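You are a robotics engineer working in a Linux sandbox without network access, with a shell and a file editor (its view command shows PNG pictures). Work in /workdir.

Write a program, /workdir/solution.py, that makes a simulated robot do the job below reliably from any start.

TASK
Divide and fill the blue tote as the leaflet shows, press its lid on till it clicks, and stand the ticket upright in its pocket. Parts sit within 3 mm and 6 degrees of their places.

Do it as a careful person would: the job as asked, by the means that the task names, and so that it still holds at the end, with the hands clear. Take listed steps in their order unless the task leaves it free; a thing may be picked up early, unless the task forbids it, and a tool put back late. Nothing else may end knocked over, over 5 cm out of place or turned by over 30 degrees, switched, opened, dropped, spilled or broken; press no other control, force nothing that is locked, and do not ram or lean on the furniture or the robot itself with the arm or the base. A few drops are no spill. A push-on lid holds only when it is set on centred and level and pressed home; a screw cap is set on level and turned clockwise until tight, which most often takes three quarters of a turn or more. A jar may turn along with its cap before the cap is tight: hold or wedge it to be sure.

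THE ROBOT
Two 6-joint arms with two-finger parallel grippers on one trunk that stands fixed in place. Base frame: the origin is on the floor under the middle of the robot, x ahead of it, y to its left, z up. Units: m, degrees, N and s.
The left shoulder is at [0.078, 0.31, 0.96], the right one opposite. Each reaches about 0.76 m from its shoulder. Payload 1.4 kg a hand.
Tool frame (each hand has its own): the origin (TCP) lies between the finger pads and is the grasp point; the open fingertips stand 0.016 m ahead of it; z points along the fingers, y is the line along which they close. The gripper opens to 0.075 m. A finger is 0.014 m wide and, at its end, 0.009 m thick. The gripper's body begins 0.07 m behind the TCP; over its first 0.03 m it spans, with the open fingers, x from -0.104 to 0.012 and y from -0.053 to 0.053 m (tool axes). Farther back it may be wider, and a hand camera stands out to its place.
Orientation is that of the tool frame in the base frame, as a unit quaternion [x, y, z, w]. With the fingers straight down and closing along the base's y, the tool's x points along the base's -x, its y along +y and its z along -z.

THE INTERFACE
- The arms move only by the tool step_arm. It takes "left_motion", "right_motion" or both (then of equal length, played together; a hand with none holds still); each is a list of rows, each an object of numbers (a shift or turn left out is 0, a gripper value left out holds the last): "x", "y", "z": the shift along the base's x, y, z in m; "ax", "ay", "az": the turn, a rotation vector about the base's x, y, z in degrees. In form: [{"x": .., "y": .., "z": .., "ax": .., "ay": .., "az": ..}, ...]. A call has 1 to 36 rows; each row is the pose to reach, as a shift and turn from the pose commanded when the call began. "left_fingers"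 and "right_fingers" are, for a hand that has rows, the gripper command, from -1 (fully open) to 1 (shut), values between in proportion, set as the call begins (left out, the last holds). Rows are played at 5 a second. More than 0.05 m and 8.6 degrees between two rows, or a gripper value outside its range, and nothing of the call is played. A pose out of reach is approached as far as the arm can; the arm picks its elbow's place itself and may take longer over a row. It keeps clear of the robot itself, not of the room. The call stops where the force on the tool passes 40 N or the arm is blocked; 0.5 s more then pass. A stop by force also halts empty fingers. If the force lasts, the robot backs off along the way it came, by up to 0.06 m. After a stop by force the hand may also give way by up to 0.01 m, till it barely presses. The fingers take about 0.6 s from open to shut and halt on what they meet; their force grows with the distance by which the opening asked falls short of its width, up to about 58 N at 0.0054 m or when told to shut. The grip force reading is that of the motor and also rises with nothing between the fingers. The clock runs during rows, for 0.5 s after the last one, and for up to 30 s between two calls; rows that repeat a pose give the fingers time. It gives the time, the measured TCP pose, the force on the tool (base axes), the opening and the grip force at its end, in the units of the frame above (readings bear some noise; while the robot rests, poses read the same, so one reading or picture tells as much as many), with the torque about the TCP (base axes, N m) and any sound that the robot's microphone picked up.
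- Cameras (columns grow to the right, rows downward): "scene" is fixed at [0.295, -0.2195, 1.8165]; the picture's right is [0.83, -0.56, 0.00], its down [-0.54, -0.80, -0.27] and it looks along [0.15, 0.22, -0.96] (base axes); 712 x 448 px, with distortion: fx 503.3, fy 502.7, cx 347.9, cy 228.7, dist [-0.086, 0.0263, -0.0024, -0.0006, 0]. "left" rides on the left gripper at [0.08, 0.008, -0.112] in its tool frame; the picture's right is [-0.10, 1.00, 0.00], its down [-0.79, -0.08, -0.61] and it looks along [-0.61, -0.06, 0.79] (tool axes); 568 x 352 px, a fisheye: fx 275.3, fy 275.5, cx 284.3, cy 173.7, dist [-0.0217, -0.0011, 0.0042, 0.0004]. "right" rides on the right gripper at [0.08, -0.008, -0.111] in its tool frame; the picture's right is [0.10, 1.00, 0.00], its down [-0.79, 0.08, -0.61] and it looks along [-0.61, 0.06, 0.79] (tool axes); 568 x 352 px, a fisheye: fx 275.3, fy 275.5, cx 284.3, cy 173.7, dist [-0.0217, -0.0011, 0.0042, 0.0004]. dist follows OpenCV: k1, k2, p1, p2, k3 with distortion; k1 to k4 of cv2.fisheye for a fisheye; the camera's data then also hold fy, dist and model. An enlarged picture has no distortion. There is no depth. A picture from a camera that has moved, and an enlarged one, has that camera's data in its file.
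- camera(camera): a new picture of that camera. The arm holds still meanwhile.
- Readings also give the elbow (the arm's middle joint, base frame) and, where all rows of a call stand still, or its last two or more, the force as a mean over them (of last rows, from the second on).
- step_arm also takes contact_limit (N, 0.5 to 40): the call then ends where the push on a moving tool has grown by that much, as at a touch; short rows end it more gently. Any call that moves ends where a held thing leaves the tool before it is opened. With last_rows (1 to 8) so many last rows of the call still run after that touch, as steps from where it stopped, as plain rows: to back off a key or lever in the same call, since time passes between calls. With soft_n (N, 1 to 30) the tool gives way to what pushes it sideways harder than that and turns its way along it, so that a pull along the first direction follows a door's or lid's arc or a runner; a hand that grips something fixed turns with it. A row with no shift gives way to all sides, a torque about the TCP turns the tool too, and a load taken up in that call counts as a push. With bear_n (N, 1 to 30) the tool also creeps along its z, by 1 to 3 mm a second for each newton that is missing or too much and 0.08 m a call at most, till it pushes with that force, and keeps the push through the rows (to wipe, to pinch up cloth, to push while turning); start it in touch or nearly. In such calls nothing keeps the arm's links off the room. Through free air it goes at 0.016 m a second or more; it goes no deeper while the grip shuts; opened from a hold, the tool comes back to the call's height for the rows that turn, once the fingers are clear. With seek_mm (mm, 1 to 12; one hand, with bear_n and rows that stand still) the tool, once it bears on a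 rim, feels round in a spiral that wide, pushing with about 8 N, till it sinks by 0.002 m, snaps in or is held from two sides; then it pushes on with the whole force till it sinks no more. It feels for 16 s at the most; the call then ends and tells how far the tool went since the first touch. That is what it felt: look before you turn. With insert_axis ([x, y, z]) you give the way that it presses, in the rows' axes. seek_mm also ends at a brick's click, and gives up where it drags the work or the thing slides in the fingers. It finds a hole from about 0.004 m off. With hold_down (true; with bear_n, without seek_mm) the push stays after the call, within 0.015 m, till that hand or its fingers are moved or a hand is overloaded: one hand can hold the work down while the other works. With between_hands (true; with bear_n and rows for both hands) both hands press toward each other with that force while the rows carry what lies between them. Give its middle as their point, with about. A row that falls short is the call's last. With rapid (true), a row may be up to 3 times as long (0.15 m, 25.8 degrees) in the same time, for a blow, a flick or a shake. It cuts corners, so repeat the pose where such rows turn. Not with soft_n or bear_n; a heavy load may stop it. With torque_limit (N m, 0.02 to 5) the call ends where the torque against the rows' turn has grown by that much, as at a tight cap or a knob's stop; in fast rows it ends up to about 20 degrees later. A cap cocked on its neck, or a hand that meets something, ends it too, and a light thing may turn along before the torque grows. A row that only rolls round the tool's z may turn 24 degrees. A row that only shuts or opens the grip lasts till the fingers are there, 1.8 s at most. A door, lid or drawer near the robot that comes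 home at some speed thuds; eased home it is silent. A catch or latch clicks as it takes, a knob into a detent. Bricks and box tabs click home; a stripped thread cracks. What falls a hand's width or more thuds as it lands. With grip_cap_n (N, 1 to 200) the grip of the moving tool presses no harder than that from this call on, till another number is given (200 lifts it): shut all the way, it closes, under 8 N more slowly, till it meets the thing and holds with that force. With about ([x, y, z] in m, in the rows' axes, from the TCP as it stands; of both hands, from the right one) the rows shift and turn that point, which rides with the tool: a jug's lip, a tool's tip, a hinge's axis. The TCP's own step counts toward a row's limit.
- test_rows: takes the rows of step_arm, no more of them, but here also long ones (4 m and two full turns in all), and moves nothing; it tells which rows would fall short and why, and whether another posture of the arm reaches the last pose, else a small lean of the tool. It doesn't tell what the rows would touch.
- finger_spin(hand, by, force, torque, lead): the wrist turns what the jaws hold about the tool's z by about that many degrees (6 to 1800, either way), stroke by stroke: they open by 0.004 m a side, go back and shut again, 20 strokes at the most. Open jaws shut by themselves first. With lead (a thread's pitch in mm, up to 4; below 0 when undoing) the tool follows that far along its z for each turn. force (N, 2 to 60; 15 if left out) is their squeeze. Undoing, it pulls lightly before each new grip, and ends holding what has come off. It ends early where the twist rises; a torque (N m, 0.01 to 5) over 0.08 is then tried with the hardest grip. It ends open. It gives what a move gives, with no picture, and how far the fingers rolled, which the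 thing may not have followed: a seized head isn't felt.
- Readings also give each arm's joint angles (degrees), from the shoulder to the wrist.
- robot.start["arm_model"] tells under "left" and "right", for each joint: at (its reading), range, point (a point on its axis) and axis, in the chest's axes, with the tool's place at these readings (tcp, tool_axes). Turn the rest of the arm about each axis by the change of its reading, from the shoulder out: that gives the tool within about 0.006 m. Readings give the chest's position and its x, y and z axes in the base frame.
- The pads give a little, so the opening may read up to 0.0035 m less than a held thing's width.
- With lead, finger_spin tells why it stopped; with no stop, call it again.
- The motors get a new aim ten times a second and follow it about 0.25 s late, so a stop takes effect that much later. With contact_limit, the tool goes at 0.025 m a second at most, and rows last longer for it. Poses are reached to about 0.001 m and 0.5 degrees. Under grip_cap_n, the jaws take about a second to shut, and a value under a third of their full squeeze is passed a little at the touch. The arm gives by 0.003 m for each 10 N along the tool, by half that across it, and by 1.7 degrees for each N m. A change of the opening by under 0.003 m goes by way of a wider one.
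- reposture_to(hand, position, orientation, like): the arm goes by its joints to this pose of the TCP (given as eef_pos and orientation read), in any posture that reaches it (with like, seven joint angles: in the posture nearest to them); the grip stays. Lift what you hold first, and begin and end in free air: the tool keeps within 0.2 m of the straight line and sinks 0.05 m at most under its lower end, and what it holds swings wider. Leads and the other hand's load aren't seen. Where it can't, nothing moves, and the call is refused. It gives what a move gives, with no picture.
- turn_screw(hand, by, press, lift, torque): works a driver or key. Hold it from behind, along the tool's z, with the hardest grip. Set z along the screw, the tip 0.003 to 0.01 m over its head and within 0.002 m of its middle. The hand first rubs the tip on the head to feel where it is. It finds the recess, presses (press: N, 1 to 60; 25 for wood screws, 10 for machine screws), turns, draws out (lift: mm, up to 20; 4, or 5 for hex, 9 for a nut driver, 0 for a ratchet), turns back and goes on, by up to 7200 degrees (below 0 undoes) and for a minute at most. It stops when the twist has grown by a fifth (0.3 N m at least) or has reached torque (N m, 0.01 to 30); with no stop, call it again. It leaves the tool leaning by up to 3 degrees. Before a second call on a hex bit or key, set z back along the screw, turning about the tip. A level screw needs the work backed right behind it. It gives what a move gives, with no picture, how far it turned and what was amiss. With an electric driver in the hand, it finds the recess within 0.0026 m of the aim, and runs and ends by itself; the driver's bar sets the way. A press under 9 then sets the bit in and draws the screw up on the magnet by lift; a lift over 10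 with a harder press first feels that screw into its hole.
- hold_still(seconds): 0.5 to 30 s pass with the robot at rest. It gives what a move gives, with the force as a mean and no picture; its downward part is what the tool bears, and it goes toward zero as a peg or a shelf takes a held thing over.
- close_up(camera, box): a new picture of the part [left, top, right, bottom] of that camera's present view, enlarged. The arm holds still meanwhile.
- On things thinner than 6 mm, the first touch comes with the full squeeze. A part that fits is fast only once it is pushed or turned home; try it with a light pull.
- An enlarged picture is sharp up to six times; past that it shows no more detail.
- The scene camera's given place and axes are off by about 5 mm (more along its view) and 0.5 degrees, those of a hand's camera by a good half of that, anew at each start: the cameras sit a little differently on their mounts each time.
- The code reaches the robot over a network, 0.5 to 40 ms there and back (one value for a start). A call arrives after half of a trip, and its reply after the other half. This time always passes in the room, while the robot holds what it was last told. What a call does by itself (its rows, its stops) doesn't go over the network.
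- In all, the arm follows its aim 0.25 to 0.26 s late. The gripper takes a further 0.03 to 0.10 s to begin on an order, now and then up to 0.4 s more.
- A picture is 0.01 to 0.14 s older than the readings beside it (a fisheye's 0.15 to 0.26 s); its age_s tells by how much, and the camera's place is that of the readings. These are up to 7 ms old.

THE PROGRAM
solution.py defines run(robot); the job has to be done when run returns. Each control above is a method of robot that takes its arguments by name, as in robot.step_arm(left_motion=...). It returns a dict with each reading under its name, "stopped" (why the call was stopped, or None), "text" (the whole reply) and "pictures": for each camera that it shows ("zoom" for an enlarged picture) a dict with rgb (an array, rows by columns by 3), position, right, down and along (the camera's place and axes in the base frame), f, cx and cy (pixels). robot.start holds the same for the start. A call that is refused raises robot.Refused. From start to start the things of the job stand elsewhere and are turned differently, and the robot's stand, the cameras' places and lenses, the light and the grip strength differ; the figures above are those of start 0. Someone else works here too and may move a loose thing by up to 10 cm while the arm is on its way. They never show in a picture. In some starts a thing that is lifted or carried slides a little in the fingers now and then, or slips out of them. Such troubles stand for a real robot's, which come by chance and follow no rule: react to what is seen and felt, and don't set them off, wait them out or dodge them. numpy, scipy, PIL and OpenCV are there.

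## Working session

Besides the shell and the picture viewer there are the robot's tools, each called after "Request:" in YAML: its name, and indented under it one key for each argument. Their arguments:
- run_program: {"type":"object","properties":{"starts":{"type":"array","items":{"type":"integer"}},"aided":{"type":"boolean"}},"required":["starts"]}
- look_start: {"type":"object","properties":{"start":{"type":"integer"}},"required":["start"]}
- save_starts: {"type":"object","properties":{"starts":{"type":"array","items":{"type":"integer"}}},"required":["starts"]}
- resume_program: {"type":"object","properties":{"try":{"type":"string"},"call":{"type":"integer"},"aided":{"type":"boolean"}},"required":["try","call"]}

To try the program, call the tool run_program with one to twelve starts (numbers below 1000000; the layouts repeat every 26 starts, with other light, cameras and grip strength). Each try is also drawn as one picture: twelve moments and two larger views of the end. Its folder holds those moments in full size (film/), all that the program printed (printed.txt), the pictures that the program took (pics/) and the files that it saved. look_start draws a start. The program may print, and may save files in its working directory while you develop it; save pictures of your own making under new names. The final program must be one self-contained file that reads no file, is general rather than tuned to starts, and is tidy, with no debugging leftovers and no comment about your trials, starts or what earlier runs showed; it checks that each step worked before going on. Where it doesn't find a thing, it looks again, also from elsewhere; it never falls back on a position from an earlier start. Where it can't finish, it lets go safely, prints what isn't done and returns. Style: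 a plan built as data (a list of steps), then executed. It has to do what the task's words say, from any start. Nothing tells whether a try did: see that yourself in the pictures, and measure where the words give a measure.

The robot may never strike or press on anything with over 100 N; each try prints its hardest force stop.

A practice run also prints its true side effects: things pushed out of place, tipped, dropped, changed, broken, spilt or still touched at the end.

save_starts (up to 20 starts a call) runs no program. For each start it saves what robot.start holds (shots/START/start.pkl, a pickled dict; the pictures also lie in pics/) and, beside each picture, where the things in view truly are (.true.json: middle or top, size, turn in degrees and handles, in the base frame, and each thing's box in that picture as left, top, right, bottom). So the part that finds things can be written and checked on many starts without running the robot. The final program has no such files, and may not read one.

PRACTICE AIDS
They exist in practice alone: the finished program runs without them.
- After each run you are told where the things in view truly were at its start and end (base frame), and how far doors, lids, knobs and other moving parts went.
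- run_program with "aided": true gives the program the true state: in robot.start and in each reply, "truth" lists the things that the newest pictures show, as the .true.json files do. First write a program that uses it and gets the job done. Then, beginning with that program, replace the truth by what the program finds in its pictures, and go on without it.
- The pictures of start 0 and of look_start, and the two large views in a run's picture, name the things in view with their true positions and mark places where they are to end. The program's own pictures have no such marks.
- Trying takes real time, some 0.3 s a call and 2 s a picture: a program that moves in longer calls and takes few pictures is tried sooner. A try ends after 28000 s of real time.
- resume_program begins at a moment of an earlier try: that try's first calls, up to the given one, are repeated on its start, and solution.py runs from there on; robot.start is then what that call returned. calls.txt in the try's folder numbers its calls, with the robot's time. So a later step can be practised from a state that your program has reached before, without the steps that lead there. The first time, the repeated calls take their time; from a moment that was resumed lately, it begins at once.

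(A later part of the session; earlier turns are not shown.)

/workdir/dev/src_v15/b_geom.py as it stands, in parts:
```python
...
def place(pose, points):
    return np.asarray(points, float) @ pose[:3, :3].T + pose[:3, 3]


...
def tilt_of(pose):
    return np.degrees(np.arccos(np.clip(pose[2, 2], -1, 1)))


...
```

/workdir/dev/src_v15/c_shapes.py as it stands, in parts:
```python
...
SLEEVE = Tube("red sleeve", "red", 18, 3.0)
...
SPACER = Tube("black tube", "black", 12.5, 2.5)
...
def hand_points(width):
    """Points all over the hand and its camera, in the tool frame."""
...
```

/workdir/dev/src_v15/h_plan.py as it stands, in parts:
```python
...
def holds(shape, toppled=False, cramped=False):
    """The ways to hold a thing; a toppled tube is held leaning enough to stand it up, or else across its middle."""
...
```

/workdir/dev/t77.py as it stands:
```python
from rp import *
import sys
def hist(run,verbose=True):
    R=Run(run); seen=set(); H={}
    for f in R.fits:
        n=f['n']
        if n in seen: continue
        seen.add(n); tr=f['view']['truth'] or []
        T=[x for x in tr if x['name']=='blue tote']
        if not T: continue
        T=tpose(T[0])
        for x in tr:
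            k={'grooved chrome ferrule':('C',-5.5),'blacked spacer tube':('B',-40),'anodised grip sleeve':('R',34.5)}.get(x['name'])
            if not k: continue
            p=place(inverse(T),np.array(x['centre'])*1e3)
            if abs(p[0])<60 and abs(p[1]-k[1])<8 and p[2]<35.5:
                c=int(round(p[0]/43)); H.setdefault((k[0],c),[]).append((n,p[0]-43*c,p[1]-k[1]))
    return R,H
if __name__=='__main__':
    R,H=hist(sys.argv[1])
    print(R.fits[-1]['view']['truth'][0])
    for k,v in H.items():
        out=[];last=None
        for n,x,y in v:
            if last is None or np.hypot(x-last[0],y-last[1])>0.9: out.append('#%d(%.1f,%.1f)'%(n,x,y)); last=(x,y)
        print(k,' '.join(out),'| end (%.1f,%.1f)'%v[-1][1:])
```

Request:
run_program:
  starts: [244,218,270]
  aided: true

```text
start 244: the program ran to its end; ended at 1037 s after 519 calls; force stops 0; side effects: none; picture: runs/053_start244/film.png
truly, at the start (base frame, m): blue tote middle [0.477, 0.09, 0.765], turned -90.0 degrees; long divider middle [0.528, 0.346, 0.765], turned -106.0 degrees; short divider middle [0.601, 0.326, 0.765], turned -106.0 degrees; long divider middle [0.565, 0.336, 0.765], turned -106.0 degrees; short divider middle [0.638, 0.316, 0.765], turned -106.0 degrees; blacked spacer tube middle [0.584, -0.143, 0.77], turned -69.0 degrees; blacked spacer tube middle [0.377, 0.013, 0.77], turned -47.0 degrees; blacked spacer tube middle [0.492, -0.185, 0.77], turned 158.0 degrees; grooved chrome ferrule middle [0.511, -0.112, 0.77], turned 67.0 degrees; grooved chrome ferrule middle [0.396, -0.047, 0.77], turned -8.0 degrees; grooved chrome ferrule middle [0.628, -0.023, 0.77], turned -80.0 degrees; anodised grip sleeve middle [0.76, -0.183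, 0.77], turned 106.0 degrees; anodised grip sleeve middle [0.635, -0.264, 0.77], turned -23.0 degrees; anodised grip sleeve middle [0.479, -0.273, 0.77], turned -80.0 degrees; batch ticket middle [0.492, 0.357, 0.768], turned -106.0 degrees; tote lid middle [0.642, 0.137, 0.767], turned 79.0 degrees
truly, at the end (base frame, m): blue tote middle [0.453, 0.098, 0.765], turned -31.0 degrees; long divider middle [0.462, 0.113, 0.766], turned 149.0 degrees; short divider middle [0.438, 0.113, 0.766], turned 59.0 degrees; long divider middle [0.443, 0.081, 0.766], turned 149.0 degrees; short divider middle [0.474, 0.091, 0.766], turned 59.0 degrees; blacked spacer tube middle [0.471, 0.046, 0.777], turned -42.0 degrees; blacked spacer tube middle [0.399, 0.09, 0.777], turned -35.0 degrees; blacked spacer tube middle [0.436, 0.068, 0.777], turned -161.0 degrees; grooved chrome ferrule middle [0.414, 0.117, 0.777], turned 76.0 degrees; grooved chrome ferrule middle [0.452, 0.097, 0.777], turned 3.0 degrees; grooved chrome ferrule middle [0.489, 0.074, 0.777], turned -54.0 degrees; anodised grip sleeve middle [0.508, 0.11, 0.777], turned -168.0 degrees; anodised grip sleeve middle [0.473, 0.133, 0.777], turned 18.0 degrees; anodised grip sleeve middle [0.438, 0.152, 0.777], turned -69.0 degrees; batch ticket middle [0.424, 0.047, 0.769], turned 149.0 degrees; tote lid middle [0.456, 0.102, 0.808], turned 149.0 degrees
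#268 FOUND chrome ferrule [ 564.3 -214.3  740. ] [ 51.4 -74.8   0. ] 0 [(0.59, 213), (0.46, 139)]
Trouble while trying to stand a chrome ferrule in its cell: the chrome ferrule wasn't where it had been
The tote is filled and shut, and the ticket stands in its pocket.
calls 519 time 1037.1

start 218: the program ran to its end; ended at 1172 s after 553 calls; force stops 0; side effects: none; picture: runs/053_start218/film.png
truly, at the start (base frame, m): blue tote middle [0.477, 0.09, 0.765], turned -90.0 degrees; long divider middle [0.528, 0.347, 0.765], turned -106.0 degrees; short divider middle [0.601, 0.326, 0.765], turned -106.0 degrees; long divider middle [0.565, 0.336, 0.765], turned -106.0 degrees; short divider middle [0.638, 0.316, 0.765], turned -106.0 degrees; blacked spacer tube middle [0.584, -0.142, 0.77], turned -69.0 degrees; blacked spacer tube middle [0.377, 0.013, 0.77], turned -47.0 degrees; blacked spacer tube middle [0.492, -0.185, 0.77], turned 158.0 degrees; grooved chrome ferrule middle [0.511, -0.112, 0.77], turned 67.0 degrees; grooved chrome ferrule middle [0.396, -0.046, 0.77], turned -8.0 degrees; grooved chrome ferrule middle [0.628, -0.022, 0.77], turned -80.0 degrees; anodised grip sleeve middle [0.76, -0.183, 0.77], turned 106.0 degrees; anodised grip sleeve middle [0.635, -0.264, 0.77], turned -23.0 degrees; anodised grip sleeve middle [0.479, -0.273, 0.77], turned -80.0 degrees; batch ticket middle [0.491, 0.357, 0.768], turned -106.0 degrees; tote lid middle [0.642, 0.138, 0.767], turned 79.0 degrees
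truly, at the end (base frame, m): blue tote middle [0.458, 0.099, 0.765], turned -30.0 degrees; long divider middle [0.467, 0.115, 0.766], turned 150.0 degrees; short divider middle [0.442, 0.114, 0.766], turned 60.0 degrees; long divider middle [0.449, 0.083, 0.766], turned 150.0 degrees; short divider middle [0.479, 0.093, 0.766], turned 60.0 degrees; blacked spacer tube middle [0.568, -0.173, 0.77], turned -57.0 degrees; blacked spacer tube middle [0.399, 0.095, 0.777], turned -139.0 degrees; blacked spacer tube middle [0.439, 0.069, 0.777], turned -160.0 degrees; grooved chrome ferrule middle [0.462, 0.097, 0.777], turned 91.0 degrees; grooved chrome ferrule middle [0.419, 0.122, 0.777], turned -12.0 degrees; grooved chrome ferrule middle [0.495, 0.077, 0.777], turned -53.0 degrees; anodised grip sleeve middle [0.513, 0.112, 0.777], turned 74.0 degrees; anodised grip sleeve middle [0.478, 0.135, 0.777], turned 19.0 degrees; anodised grip sleeve middle [0.441, 0.157, 0.777], turned -69.0 degrees; batch ticket middle [0.463, 0.388, 0.768], turned -126.0 degrees; tote lid middle [0.642, 0.138, 0.767], turned 79.0 degrees
#37 FOUND tote [514.8  85.9 745.1] [20.3 22.6  2.3] 0 [(0.97, 595)]
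Trouble while trying to turn the tote towards the left hand: the tote wasn't where it had been
Trouble while trying to stand a black tube in its cell: the right arm stopped: stopped in row 9 (right hand): the held thing left the tool; the commanded pose is now the measured one
#407 DROP black tube [422.4  70.3 881.4] [-40.5 -34.2 136.5]
#428 FOUND black tube [544.9 -39.9 752.5] [ 122.5 -110.1   12.5] 90 [(0.46, 154)]
Trouble while trying to stand a black tube in its cell: the hand doesn't come to rest over the tote
Trouble while trying to stand a black tube in its cell: the black tube isn't seen in the fingers
#487 FOUND black tube [ 559.8 -181.8  740. ] [-28.4  -7.5   2.9] 0 [(0.69, 166)]
Trouble while trying to stand a black tube in its cell: the black tube wasn't where it had been
Trouble while trying to stand a black tube in its cell: the hand doesn't come to rest over the tote
Trouble while trying to stand a black tube in its cell: the hand doesn't come to rest over the tote
Trouble while trying to stand a black tube in its cell: the hand doesn't come to rest over the tote
Not done: stand a black tube in its cell; see that a black tube has kept its place; press the lid on till it clicks; stand the ticket in its pocket; see that the ticket stands upright
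calls 553 time 1172.1

start 270: the program ran to its end; ended at 1114 s after 559 calls; force stops 0; side effects: none; picture: runs/053_start270/film.png
truly, at the start (base frame, m): blue tote middle [0.477, 0.09, 0.765], turned -90.0 degrees; long divider middle [0.528, 0.347, 0.765], turned -106.0 degrees; short divider middle [0.601, 0.326, 0.765], turned -106.0 degrees; long divider middle [0.565, 0.336, 0.765], turned -106.0 degrees; short divider middle [0.638, 0.316, 0.765], turned -106.0 degrees; blacked spacer tube middle [0.584, -0.142, 0.77], turned -69.0 degrees; blacked spacer tube middle [0.377, 0.013, 0.77], turned -47.0 degrees; blacked spacer tube middle [0.492, -0.185, 0.77], turned 158.0 degrees; grooved chrome ferrule middle [0.511, -0.112, 0.77], turned 67.0 degrees; grooved chrome ferrule middle [0.396, -0.046, 0.77], turned -8.0 degrees; grooved chrome ferrule middle [0.628, -0.022, 0.77], turned -80.0 degrees; anodised grip sleeve middle [0.76, -0.183, 0.77], turned 106.0 degrees; anodised grip sleeve middle [0.635, -0.264, 0.77], turned -23.0 degrees; anodised grip sleeve middle [0.479, -0.273, 0.77], turned -80.0 degrees; batch ticket middle [0.491, 0.357, 0.768], turned -106.0 degrees; tote lid middle [0.642, 0.138, 0.767], turned 79.0 degrees
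truly, at the end (base frame, m): blue tote middle [0.456, 0.098, 0.765], turned -31.0 degrees; long divider middle [0.465, 0.113, 0.766], turned 149.0 degrees; short divider middle [0.44, 0.113, 0.766], turned 59.0 degrees; long divider middle [0.446, 0.082, 0.766], turned 149.0 degrees; short divider middle [0.477, 0.091, 0.766], turned 59.0 degrees; blacked spacer tube middle [0.474, 0.046, 0.777], turned -37.0 degrees; blacked spacer tube middle [0.4, 0.09, 0.777], turned -35.0 degrees; blacked spacer tube middle [0.438, 0.069, 0.777], turned -161.0 degrees; grooved chrome ferrule middle [0.455, 0.098, 0.777], turned 92.0 degrees; grooved chrome ferrule middle [0.419, 0.121, 0.777], turned 33.0 degrees; grooved chrome ferrule middle [0.492, 0.075, 0.777], turned -54.0 degrees; anodised grip sleeve middle [0.511, 0.11, 0.777], turned -177.0 degrees; anodised grip sleeve middle [0.476, 0.131, 0.777], turned 18.0 degrees; anodised grip sleeve middle [0.441, 0.153, 0.777], turned -63.0 degrees; batch ticket middle [0.427, 0.048, 0.769], turned 149.0 degrees; tote lid middle [0.458, 0.102, 0.808], turned 149.0 degrees
Trouble while trying to stand a red sleeve in its cell: the red sleeve has swung in the fingers
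Trouble while trying to stand a red sleeve in its cell: the red sleeve has swung in the fingers
The tote is filled and shut, and the ticket stands in its pocket.
calls 559 time 1113.6
```

```bash
cd /workdir; awk '{n=substr($1,2)+0; if (n>=375) print}' runs/053_start218/notes.txt | grep -v "miss" | cut -c1-170; grep -n "swung" -B14 runs/053_start270/notes.txt | grep -v miss | cut -c1-170
```

```text
#375 width 24.1
#378 HELD black tube 0.54 106 [ 0.1  0.6 -0.1  0.  -0.  -0. ]
#378 hover tote [-2.3 -1.  -0.3 -0.5  0.4 -0.3]
#380 HELD black tube 0.64 106 [ 0.2  0.1 -0.2  0.   0.  -0. ]
#380 hover tote [-1.6  1.2 -1.9  0.2  0.2  0.2]
#382 HELD black tube 0.56 107 [ 0.  -0.  -0.1  0.1  0.1  0. ]
#382 hover tote [ 1.3 -0.6  1.6  0.   0.4  0. ]
#384 HELD black tube 0.59 105 [-0.   0.1  0.1  0.1 -0.1 -0. ]
#384 hover tote [-1.6 -0.8 -3.1 -0.   0.1  0.1]
#386 HELD black tube 0.56 106 [-0.   0.  -0.   0.1 -0.  -0. ]
#386 hover tote [ 2.3 -0.6  2.8 -0.  -0.1  0. ]
#388 HELD black tube 0.64 107 [ 0.   0.1 -0.   0.1  0.1 -0. ]
#388 hover tote [-0.2  1.1 -2.3 -0.1  0.1  0.1]
#389 lower 44.0 [ 2.2 -0.4 46.8 -0.2 -0.3  0. ] [1.5, 1.1, 1.1]
#390 lower 37.881494200477526 [-0.9  0.6 37.4 -0.1  0.1  0. ] [0.8, 0.1, 1.2]
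#391 lower 32.51414988272368 [ 0.5  0.2 34.4 -0.2 -0.1  0. ] [-0.3, 0.1, 0.1]
#392 lower 25.970990802708865 [ 1.2 -0.1 26.6 -0.1  0.   0. ] [0.0, 0.0, 0.1]
#393 lower 16.11157454261288 [ 2.4 -0.4 18.2 -0.2 -0.2  0. ] [0.3, 1.2, 1.0]
#394 lower 7.62699122650929 [ 1.2 -0.   9.8 -0.2 -0.1  0. ] [0.1, 0.0, 0.3]
#395 lower 7.017755476932807 [ 0.3  0.2  8.5 -0.1  0.1  0. ] [-0.7, -0.9, 0.8]
#398 PLACED black tube True [ -1.3 -41.4   4.2] [-1.3 -1.4  0.2  0.1 -0.  -0. ]
#398 TAKE black tube right 22 2.5
#400 hover black tube [-2.2 -2.5 -1.8  0.3  0.2 -0. ]
#402 hover black tube [-2.3  0.  -2.1 -0.3 -0.2 -0. ]
#403 down [-1.  -0.3 -0.5 -0.2 -0.2 -0. ] 1.1
#404 width 24.299999999999997
#406 trouble the right arm stopped: stopped in row 9 (right hand): the held thing left the tool; the commanded pose is now the measured one
#407 DROP black tube [422.4  70.3 881.4] [-40.5 -34.2 136.5]
#428 FOUND black tube [544.9 -39.9 752.5] [ 122.5 -110.1   12.5] 90 [(0.46, 154)]
#428 TAKE black tube right 22 2.5
#430 hover black tube [-9.3  0.5 -8.5  0.2 -1.   0.1]
#432 hover black tube [-2.1 -0.4  0.1 -0.1 -0.1 -0. ]
#433 down [-3.5 -0.4 -0.3 -0.1 -0.5 -0. ] 3.6
#434 width 24.2
#437 HELD black tube 0.56 107 [ 0.6  0.5  0.3  0.1 -0.1  0. ]
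#437 hover tote [-0.8  0.4 -1.4  0.1  0.2 -0.3]
#439 HELD black tube 0.53 108 [-0.  -0.1 -0.1 -0.   0.1 -0. ]
#439 hover tote [-0.6  2.7  7.5  0.2  0.2  0.5]
#441 SLID black tube 0.46 [0.46, 0.45, 0.31, 0.22, 0.48, 0.32, 0.31, 0.23, 0.24, 0.31, 0.2, 0.19]
#441 HELD black tube 0.48 109 [ 9.2  0.4 -3.7 -0.  -2.5 -0. ]
#441 hover tote [20.5 -2.1  7.  -0.  -4.5 -0. ]
#443 SLID black tube 0.45 [0.52, 0.54, 0.24, 0.16, 0.35, 0.29, 0.25, 0.21, 0.21, 0.28, 0.18, 0.13]
#443 HELD black tube 0.54 107 [-8.9 -0.3  4.   0.1  2.5 -0. ]
#443 hover tote [-16.8  -1.1 -10.7  -0.2   4.3  -0.2]
#445 HELD black tube 0.51 107 [-0.1  0.1  0.2  0.1 -0.1  0. ]
#445 hover tote [-2.1 -0.6 -0.6  0.3  0.2  0.2]
#447 HELD black tube 0.53 107 [-0.7 -0.1 -0.2  0.   1.3 -0. ]
#447 hover tote [-2.3  7.1  3.8  0.2  1.6  0.4]
#449 HELD black tube 0.47 107 [-1.8  0.2  0.6  0.   2.1 -0. ]
#449 hover tote [-1.5 -7.7  9.1 -0.1  2.1 -0.4]
#451 SLID black tube 0.44 [0.47, 0.4, 0.25, 0.2, 0.17, 0.18, 0.15, 0.16, 0.48, 0.32, 0.17, 0.15]
#451 HELD black tube 0.48 109 [-3.8 -0.3  0.6  0.   4.7 -0. ]
#451 hover tote [-4.5 15.1 -5.9  1.   4.7  1. ]
#451 trouble the hand doesn't come to rest over the tote
#455 HELD black tube 0.5 108 [-0.2  0.3  0.3  0.  -0.3 -0. ]
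#455 hover tote [ -0.5 -11.7  -7.6  -0.9  -0.1  -1. ]
#457 HELD black tube 0.58 107 [-1.4 -0.   0.1 -0.   2.2 -0. ]
#457 hover tote [ 1.5  1.5  8.5 -0.5  2.  -0.1]
#459 SLID black tube 0.23 [0.25, 0.23, 0.2, 0.18, 0.2, 0.2, 0.18, 0.16, 0.39, 0.24, 0.22, 0.19]
#459 HELD black tube 0.39 109 [-6.5  0.2  2.2  0.  17.2 -0. ]
#459 hover tote [-5.4 -3.7  0.8 -0.  16.7 -0.1]
#461 HELD black tube 0.53 106 [-1.6  0.6  0.6  0.1 -0.1 -0. ]
#461 hover tote [-1.4  1.8  1.7 -0.2 -0.4 -0. ]
#463 SLID black tube 0.32 [0.23, 0.23, 0.22, 0.2, 0.25, 0.22, 0.25, 0.23, 0.51, 0.2, 0.2, 0.2]
#463 HELD black tube 0.51 106 [ 6.7 -0.8  0.8  0.  -0.5  0. ]
#463 hover tote [ 6.  -0.4  0.9  0.2 -0.7 -0. ]
#465 HELD black tube 0.47 113 [-0.1 -0.   0.1  0.   0.2  0. ]
#465 hover tote [-1.7 -1.4 -7.5 -0.1  0.8  0.2]
#467 HELD black tube 0.47 113 [-0.1  0.1  0.   0.   0.   0. ]
#467 hover tote [-3.8 -1.6 -5.6  0.   0.9 -0. ]
#469 SLID black tube 0.31 [0.19, 0.21, 0.19, 0.21, 0.16, 0.17, 0.15, 0.15, 0.46, 0.19, 0.19, 0.21]
#469 HELD black tube 0.46 108 [-0.1 -0.2 -0.   0.  -0.2  0. ]
#469 hover tote [ 0.1 -0.5 -0.8 -0.6 -0.2 -0.3]
#470 lower 44.0 [ 0.6 -0.3 45.1 -0.4  0.  -0.1] [0.4, -0.2, 1.7]
#471 lower 38.550882416107285 [ 2.7  0.9 41.9 -0.3 -0.4 -0.1] [-0.2, 0.1, 2.3]
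#472 lower 31.372928333110032 [ 4.2  0.1 40.8 -0.3 -1.1 -0.2] [-1.8, -0.3, 6.0]
#473 lower 22.23317836267838 [11.4  0.3 41.  -0.2 -3.1 -0.3] [-1.2, -0.5, 5.6]
#476 SLID black tube 0.29 [0.23, 0.25, 0.22, 0.23, 0.24, 0.24, 0.2, 0.22, 0.34, 0.21, 0.2, 0.17]
#476 HELD black tube 0.29 54 [-0.1 -0.2  1.8  0.   0.4 -0. ]
#476 trouble the black tube isn't seen in the fingers
#479 SLID black tube 0.33 [0.25, 0.22, 0.21, 0.15, 0.26, 0.21, 0.21, 0.19, 0.35, 0.22, 0.19, 0.19]
#479 HELD black tube 0.33 54 [ 0.2 -0.5  1.8 -0.   0.5 -0. ]
#483 TAKE black tube right 22 2.5
#487 FOUND black tube [ 559.8 -181.8  740. ] [-28.4  -7.5   2.9] 0 [(0.69, 166)]
#487 trouble the black tube wasn't where it had been
#487 TAKE black tube right 22 2.5
#489 hover black tube [-3.3 -0.2 -1.4 -0.   0.3  0.1]
#491 hover black tube [-1.5 -0.6  0.5 -0.1  0.2  0.2]
#492 down [-3.  -0.6 -0.4 -0.1  0.   0.2] 3.0
#493 width 23.599999999999998
#496 HELD black tube 0.52 105 [ 0.1  0.3 -0.7  0.  -0.8 -0. ]
#496 hover tote [-1.1  0.3 -4.2  0.2 -0.3  0.3]
#498 HELD black tube 0.53 102 [ 0.6 -0.  -0.9 -0.   0.6  0. ]
#498 hover tote [ 5.3  1.5  8.9 -0.4 -0.5 -0.1]
#500 SLID black tube 0.32 [0.48, 0.44, 0.25, 0.19, 0.24, 0.23, 0.24, 0.24, 0.48, 0.35, 0.21, 0.18]
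#500 HELD black tube 0.48 103 [-10.5  -0.4   3.4  -0.    9.9   0. ]
#500 hover tote [ 0.7 -0.4 11.2  0.1  7.5 -0. ]
#502 SLID black tube 0.35 [0.24, 0.26, 0.26, 0.23, 0.25, 0.25, 0.28, 0.21, 0.53, 0.53, 0.21, 0.2]
#502 HELD black tube 0.53 108 [-4.7  0.7  0.6 -0.1  9.7  0. ]
#502 hover tote [10.1  1.6  9.2  0.   7.1 -0.2]
#504 HELD black tube 0.63 104 [-2.8 -0.2  0.6 -0.   3.  -0. ]
#504 hover tote [-1.7  2.2  9.8  0.4  2.2  0.2]
#506 HELD black tube 0.7 100 [-5.9 -0.2  1.2  0.   5.  -0. ]
#506 hover tote [ 2.5  2.3 10.7  0.3  2.7  0.2]
#508 HELD black tube 0.61 100 [-4.4 -0.4  1.9  0.  -0.3 -0. ]
#508 hover tote [ 6.3  3.1 11.8  0.5 -2.8  0.3]
#510 SLID black tube 0.46 [0.28, 0.27, 0.26, 0.28, 0.25, 0.22, 0.23, 0.27, 0.45, 0.29, 0.26, 0.23]
#510 HELD black tube 0.46 55 [-2.   0.4  1.4  0.   0.6 -0. ]
#510 hover tote [ 8.9 -2.4 12.2  0.  -1.8 -0.6]
#510 trouble the hand doesn't come to rest over the tote
#514 HELD black tube 0.49 57 [-1.7  0.2  0.1  0.   0.4  0. ]
#514 hover tote [-50.9  -1.6 -55.6  -0.7  11.5  -0.5]
#516 HELD black tube 0.53 57 [-0.3  0.  -0.   0.   0.6 -0. ]
#516 hover tote [-51.   -4.4 -51.3  -0.2  11.7   1.2]
#518 HELD black tube 0.53 57 [-0.2  0.1 -0.1  0.   0.6 -0. ]
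#518 hover tote [-49.9  -3.4 -52.6  -0.6  12.7   0.1]
#520 HELD black tube 0.54 57 [ 0.1  0.  -0.2  0.   0.6  0. ]
#520 hover tote [-50.7  -4.2 -54.   -0.5  11.8   0.2]
#522 HELD black tube 0.54 57 [-0.   0.1 -0.1  0.   0.6  0. ]
#522 hover tote [-51.5  -3.9 -53.6  -0.7  11.9   0.2]
#524 HELD black tube 0.53 58 [-1.3 -0.  -0.3  0.   0.8 -0. ]
#524 hover tote [-51.6  -2.6 -53.5  -0.6  11.8   0.3]
#526 HELD black tube 0.55 58 [ 0.2  0.  -0.   0.1  1.1  0. ]
#526 hover tote [-49.9  -2.8 -52.1  -0.7  12.5   0.1]
#528 HELD black tube 0.65 59 [-0.5  0.1 -0.2  0.   1.1  0. ]
#528 hover tote [-52.5  -3.1 -53.8  -0.4  12.5   0.2]
#528 trouble the hand doesn't come to rest over the tote
#532 HELD black tube 0.7 59 [ 0.   0.1 -0.1  0.1  1.8  0. ]
#532 hover tote [-51.   -3.2 -53.1  -0.7  13.2   0.2]
#534 HELD black tube 0.77 59 [-0.4  0.  -0.1  0.1  1.7  0. ]
#534 hover tote [-51.   -4.3 -54.1  -0.6  13.3   0.1]
#536 HELD black tube 0.82 59 [-0.4  0.  -0.1  0.1  1.3 -0. ]
#536 hover tote [-51.5  -3.  -54.8  -0.8  13.3   0. ]
#538 HELD black tube 0.9 59 [-0.5  0.  -0.1  0.   1.  -0. ]
#538 hover tote [-52.2  -3.5 -54.1  -0.9  12.5   0.2]
#540 HELD black tube 0.86 60 [ 0.5 -0.  -2.4  0.   0.3  0. ]
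#540 hover tote [-52.2  -3.6 -56.9  -0.7  11.8   0.1]
#542 HELD black tube 0.84 61 [-0.1  0.  -0.1  0.   0.3 -0. ]
#542 hover tote [-51.8  -4.1 -55.3  -0.7  11.7   0.2]
#544 HELD black tube 0.85 60 [-0.  0. -0.  0. -0.  0.]
#544 hover tote [-52.7  -3.6 -55.2  -0.7  11.4   0.2]
#546 HELD black tube 0.78 61 [-0.1  0.  -0.   0.   0.2  0. ]
#546 hover tote [-52.7  -2.7 -55.2  -0.7  11.5   0.1]
#546 trouble the hand doesn't come to rest over the tote
#548 HELD black tube 0.92 61 [ 0.2 -0.1  0.3 -0.   1.1 -0. ]
187-#231 hover red sleeve [-3.3 -0.4  0.4  0.1 -0.2 -0. ]
189-#233 hover red sleeve [-0.1 -0.8  0.1  0.1  0.2 -0. ]
190-#234 down [ 3.4 -0.5  0.5  0.   0.7  0.1] -3.5
191-#235 width 35.5
193-#239 HELD red sleeve 0.66 59 [ 1.  -0.5  0.8 -0.   0.1  0. ]
194-#239 hover tote [-2.5  4.6 -9.5  1.2  0.8 -0.6]
196-#241 HELD red sleeve 0.79 57 [ 0.3 -0.   0.1 -0.   0.   0. ]
197-#241 hover tote [ 0.9 -2.8  3.  -0.8  0.  -0.1]
199-#243 HELD red sleeve 0.79 58 [ 0.1  0.  -0.  -0.   0.  -0. ]
200-#243 hover tote [ 0.3 -0.7  0.9 -0.4  0.1 -0. ]
201:#243 trouble the red sleeve has swung in the fingers
--
215-#264 HELD red sleeve 0.81 55 [ 0.  -0.4  0.8 -0.  -0.3  0. ]
216-#264 hover tote [-1.4 -1.1 -2.9 -0.8  0.4 -0.3]
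218-#266 HELD red sleeve 0.78 55 [-0.1  0.1 -0.1 -0.   0.3 -0. ]
219-#266 hover tote [-1.7  3.2 -7.2  0.6  1.1 -0.1]
221-#268 HELD red sleeve 0.83 55 [ 0.1 -0.1  0.   0.   0.3  0. ]
222-#268 hover tote [ 1.2  2.  -3.8  0.4  0.6 -0. ]
224-#270 HELD red sleeve 0.75 55 [-0.2 -0.2 -0.1  0.   0.2 -0. ]
225-#270 hover tote [ 0.1 -1.3  3.9 -0.1  0.1 -0.1]
227-#272 HELD red sleeve 0.8 55 [ 0.1  0.1 -0.  -0.   0.2 -0. ]
228-#272 hover tote [ 0.3 -0.3 -2.7 -0.2  0.4  0.1]
229:#272 trouble the red sleeve has swung in the fingers
```

View /workdir/runs/053_start218/film.png

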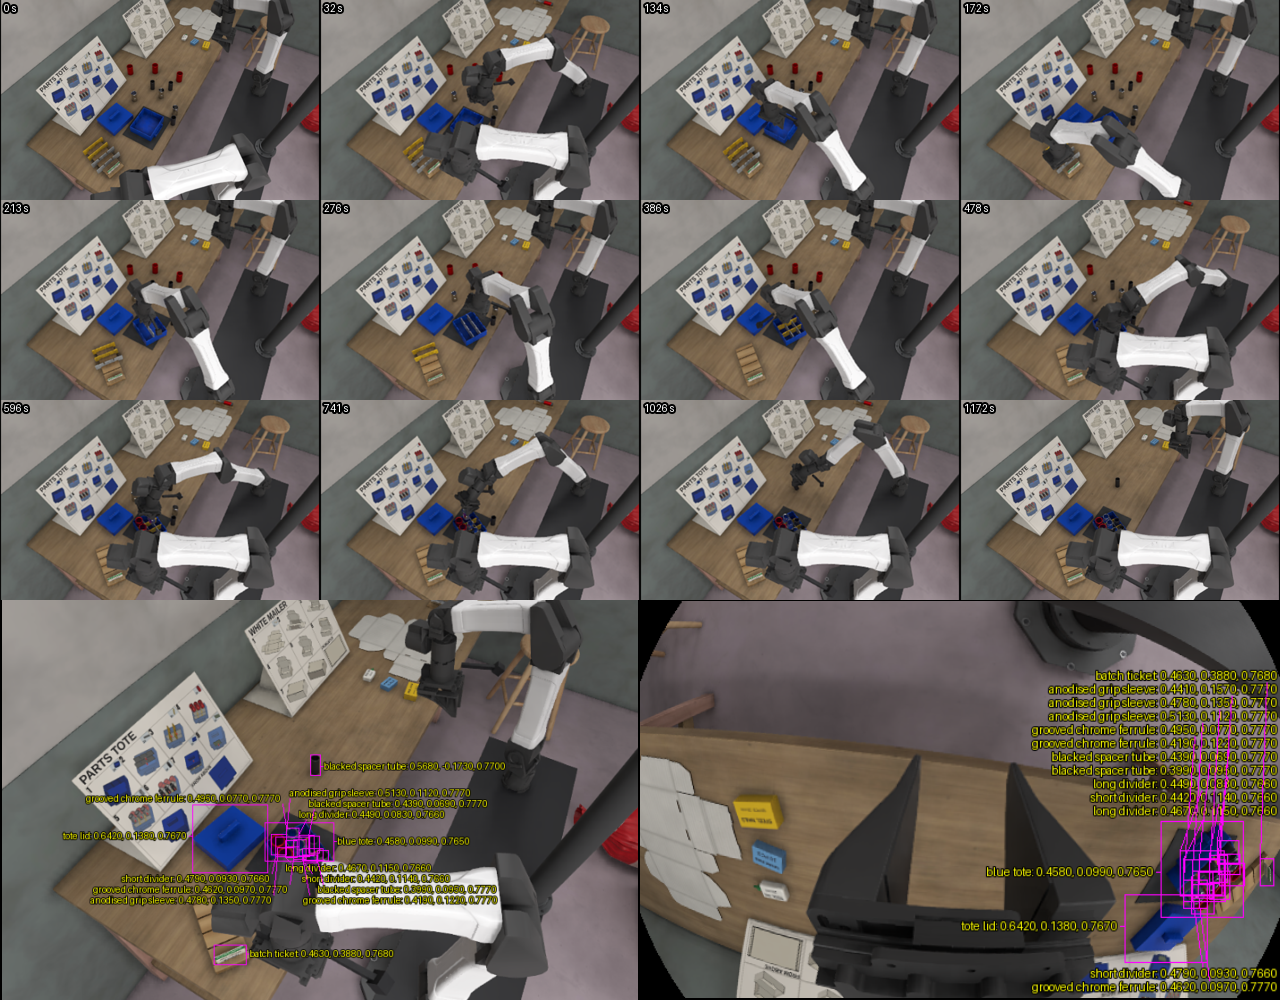

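```bash
cd /workdir; grep "TAKE red\|RELAY\|trouble" runs/053_start270/notes.txt runs/053_start244/notes.txt runs/053_start218/notes.txt | cut -c1-150 | head -24; cd dev; grep -n "def hand_pieces" -A28 src/c_shapes.py; cat > t89.py <<'E'
from rp import *
for shape in (SLEEVE,SPACER):
  for h in holds(shape):
    P=place(h.pose,hand_points(h.width)); near=np.hypot(*P[:,:2].T)<70
    print(shape.name,round(180-tilt_of(h.pose)),h.fall,'least %.1f near %.1f'%(44.5-P[:,2].min(),44.5-P[near,2].min()),P[P[:,2].argmin()].round())
E
python3 t89.py; python3 t77.py 053_start218 | cut -c1-200; cat src/g_scene.py | sed -n 1,80p
```

```text
runs/053_start270/notes.txt:#167 TAKE red sleeve right 34 2.4
runs/053_start270/notes.txt:#192 TAKE red sleeve right 34 3.8
runs/053_start270/notes.txt:#224 TAKE red sleeve right 58 6.2
runs/053_start270/notes.txt:#243 trouble the red sleeve has swung in the fingers
runs/053_start270/notes.txt:#252 TAKE red sleeve right 58 6.6
runs/053_start270/notes.txt:#272 trouble the red sleeve has swung in the fingers
runs/053_start270/notes.txt:#281 TAKE red sleeve right 58 6.6
runs/053_start244/notes.txt:#152 TAKE red sleeve right 34 2.4
runs/053_start244/notes.txt:#186 TAKE red sleeve right 34 3.8
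runs/053_start244/notes.txt:#208 TAKE red sleeve right 58 5.9
runs/053_start244/notes.txt:#268 trouble the chrome ferrule wasn't where it had been
runs/053_start218/notes.txt:#37 trouble the tote wasn't where it had been
runs/053_start218/notes.txt:#160 TAKE red sleeve right 34 2.4
runs/053_start218/notes.txt:#184 TAKE red sleeve right 34 3.8
runs/053_start218/notes.txt:#210 TAKE red sleeve right 58 7.7
runs/053_start218/notes.txt:#406 trouble the right arm stopped: stopped in row 9 (right hand): the held thing left the tool; the commanded pose is now
runs/053_start218/notes.txt:#451 trouble the hand doesn't come to rest over the tote
runs/053_start218/notes.txt:#476 trouble the black tube isn't seen in the fingers
runs/053_start218/notes.txt:#487 trouble the black tube wasn't where it had been
runs/053_start218/notes.txt:#510 trouble the hand doesn't come to rest over the tote
runs/053_start218/notes.txt:#528 trouble the hand doesn't come to rest over the tote
runs/053_start218/notes.txt:#546 trouble the hand doesn't come to rest over the tote
163:def hand_pieces(width, tip=0):
164-    """The corners of the hand's convex pieces in the tool frame, with fingers at least `tip` thick."""
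165-    sections = [(16, -6, 2), (-10, -35, 6.5), (-25, -55, 12), (-62, -104, 25)]
166-    pieces = []
167-    for side, pair in itertools.product((-1, 1), zip(sections, sections[1:])):
168-        pieces.append([(x, side * (width / 2 + y), z) for z, back, thick in pair
169-                       for x in (6, back) for y in (0, max(thick, tip))])
170-    pieces.append([(x, y, z) for z in (-62, -100) for x in (12, -104) for y in (-53, 53)])
171-    return np.array(pieces, float)
172-
173-
174-@functools.cache
175-def hand_points(width):
176-    """Points all over the hand and its camera, in the tool frame."""
177-    camera = [(x, y, z) for x, z in ((93, -104), (109, -124), (73, -121), (90, -140)) for y in (-26, 26)]
178-    ramps = [np.linspace([1, 0], [0, 1], count) for count in (6, 7, 3)]
179-    weights = np.einsum("ai,bj,ck->abcijk", *ramps).reshape(-1, 8)
180-    return np.vstack([weights @ piece for piece in list(hand_pieces(width, 9)) + [camera]])
181-
182-
red sleeve 22 0 least -0.4 near -0.4 [ -3. -18.  45.]
red sleeve 22 6 least 7.6 near 7.6 [ -3. -18.  37.]
red sleeve 28 0 least -0.1 near -0.1 [ -2. -18.  45.]
red sleeve 28 6 least 7.9 near 7.9 [ -2. -18.  37.]
red sleeve 34 0 least 0.2 near 0.2 [ -1. -18.  44.]
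red sleeve 34 6 least 8.2 near 8.2 [ -1. -18.  36.]
red sleeve 40 0 least 0.4 near 0.4 [ -0. -18.  44.]
red sleeve 40 6 least 8.4 near 8.4 [ -0. -18.  36.]
red sleeve 46 0 least 0.7 near 0.7 [  1. -18.  44.]
red sleeve 46 6 least 8.7 near 8.7 [  1. -18.  36.]
red sleeve 52 0 least 0.9 near 0.9 [  1. -18.  44.]
red sleeve 52 6 least 8.9 near 8.9 [  1. -18.  36.]
red sleeve 58 0 least 14.2 near 1.0 [-171.  -26.   30.]
red sleeve 58 6 least 22.2 near 9.0 [-171.  -26.   22.]
black tube 22 0 least -0.4 near -0.4 [ -3. -12.  45.]
black tube 22 6 least 7.6 near 7.6 [ -3. -12.  37.]
black tube 28 0 least -0.1 near -0.1 [ -2. -12.  45.]
black tube 28 6 least 7.9 near 7.9 [ -2. -12.  37.]
black tube 34 0 least 0.2 near 0.2 [ -1. -12.  44.]
black tube 34 6 least 8.2 near 8.2 [ -1. -12.  36.]
black tube 40 0 least 0.4 near 0.4 [ -0. -12.  44.]
black tube 40 6 least 8.4 near 8.4 [ -0. -12.  36.]
black tube 46 0 least 0.7 near 0.7 [  1. -12.  44.]
black tube 46 6 least 8.7 near 8.7 [  1. -12.  36.]
black tube 52 0 least 0.9 near 0.9 [  1. -12.  44.]
black tube 52 6 least 8.9 near 8.9 [  1. -12.  36.]
black tube 58 0 least 14.2 near 1.0 [-171.  -26.   30.]
black tube 58 6 least 22.2 near 9.0 [-171.  -26.   22.]
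{'name': 'blue tote', 'centre': [0.458, 0.099, 0.765], 'size': [0.132, 0.126, 0.044], 'yaw': -30.0, 'tilt': 0, 'foot_top_z': [0.743, 0.787]}
('R', 0) #184(0.0,1.4) | end (-0.7,1.4)
('R', -1) #210(-0.8,0.0) #318(-0.9,2.3) #328(-1.6,1.5) #455(-0.7,2.0) | end (-0.7,2.0)
('R', 1) #257(-1.2,-1.7) #328(-1.9,-1.0) | end (-1.9,-1.0)
('C', 0) #291(-0.9,-0.2) #318(-1.4,0.6) #409(0.9,0.8) #439(1.7,1.2) #443(4.5,0.5) #447(2.2,0.4) #449(2.7,-0.5) #451(2.2,0.4) #457(5.3,1.0) #459(4.5,0.5) | end (4.5,0.5)
('C', -1) #340(-1.4,1.2) #409(-4.1,1.9) #461(-3.6,1.0) #463(-2.8,1.5) #465(-2.3,0.7) | end (-2.3,0.7)
('C', 1) #366(0.5,-1.2) #498(0.0,-0.3) | end (0.0,-0.3)
('B', 0) #398(-1.5,-0.7) | end (-1.5,-0.7)
('B', -1) #476(-8.1,-2.8) #498(-6.3,-1.8) #500(-7.0,1.3) #502(-6.1,1.8) #504(-6.3,-1.8) #506(-6.5,0.4) #508(-6.1,1.8) #510(-3.4,1.1) #514(-6.1,1.8) | end (-6.1,1.8)
AREA = np.array([[180.0, -520.0], [860.0, 580.0]])
ROUGH, NEAR, CLOSE = (5, 5, 10, 2.5, 2.5, 3), (6, 6, 4, 1, 1, 3), (2, 2, 2, 0.7, 0.7, 1)
LYING, RESTING, PROPPED = (3, 6, 6, 3, 1.5, 0.1), (3, 3, 4, 1.5, 1.5, 5), (5, 3, 6, 1.5, 9, 8)
RACK_FLOOR = TABLE + 6
RACKED = [(SHORT, 38), (SHORT, 76), (LONG, -38), (LONG, 0), (TICKET, -76)]
TUBES, PLATES = (SLEEVE, FERRULE, SPACER), (LONG, SHORT, TICKET)
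LOOKOUTS = (240, 1125, 2, 230, 520), (270, 1190, 22, 430, 800)
ALL_ROUND = (0, 0, 290), (60, 15, 290), (0, 38, 320), (-60, 15, 290)


def around(point, size, height=30):
    return point[:3] + np.array(list(itertools.product((-size, size), (-size, size), (0, height))))


class Scene:
    """The two arms and what they have seen of the things on the table."""

    def __init__(self, robot):
        self.left, self.right = self.arms = Arm(robot, "left"), Arm(robot, "right")
        self.tote = self.lid = self.rack = self.berth = self.rack_home = None
        self.things = []
        self.lanes = itertools.cycle((200, 130, 270))

    def view(self, arm, points):
        return View(arm.photograph(points), arm, self.arms)

    def group(self, thing):
        """The shapes by which a thing is found, the one that gives the top face first."""
        parts = [(part.shape, part.local) for part in self.things if part.base is thing and thing is self.rack]
        own = [appearance(thing.shape, thing.pose)]
        return parts + own if len(parts) > 2 else own + parts

    def others(self, thing):
        return [(other.shape, other.pose) for other in self.things
                if other is not thing and not (thing is self.rack and other.base is thing)]

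    def park(self, arm):
        parked = shift(280, 380 * arm.sign, 1010) @ pointing(0)
        if apart(arm.target, parked) > 1:
            arm.move(arm.within_reach(shift(z=max(0, 930 - arm.target[2, 3])) @ arm.target), parked)

    def call(self, arm):
        """Make room for an arm."""
        self.park(self.right if arm is self.left else self.left)

    def sweep(self):
        """Pictures of the whole table from above, each time from other places."""
        views, sideways = [], next(self.lanes)
        for arm, (x, z, tilt, near, far) in itertools.product(self.arms, LOOKOUTS):
            self.call(arm)
            pose = pointing(0, tilt)
            pose = shift(*np.array([x, sideways * arm.sign, z]) - (pose @ arm.mount)[:3, 3]) @ pose
            arm.settle(arm.within_reach(pose), rise=5, width=0)
            for sides in (-80, 260), (170, 520):
                views.append(self.view(arm, list(itertools.product((near, far), np.multiply(sides, arm.sign), [770]))))
        return views

    def circle(self, arm, point, sides, size=95):
        """Pictures of a point from several sides, each a swing, a tilt and a distance; more slanted if it is far."""
        views = []
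        self.call(arm)
        for swing, tilt, distance in sides:
            poses = [arm.viewpoint(point, distance + 2 * more, arm.radial(point) + swing, tilt + more)
                     for more in range(0, 40, 5)]
            for pose in poses + [arm.within_reach(poses[0])]:
                if arm.margin(pose) >= 0 and pose[2, 3] > 880 and apart(pose, shift(*arm_base(arm.sign))) > 170:
                    arm.settle(pose, rise=15, width=0)
                    views.append(self.view(arm, around(point, size)))
                    break
        return views

    def spot(self, views, group, floor, area=AREA, others=()):
        """Every place where the views may show a group, as (view, match), the best first."""
        (shape, offset), found = group[0], []
        tubular = isinstance(shape, Tube)
        spread = ROUGH if not tubular else PROPPED if leans(offset) else RESTING
        for view in views:
            if tilt_of(offset) > 15:
                poses = view.search_toppled(shape, offset, floor, area, 6)
            elif tubular:
```

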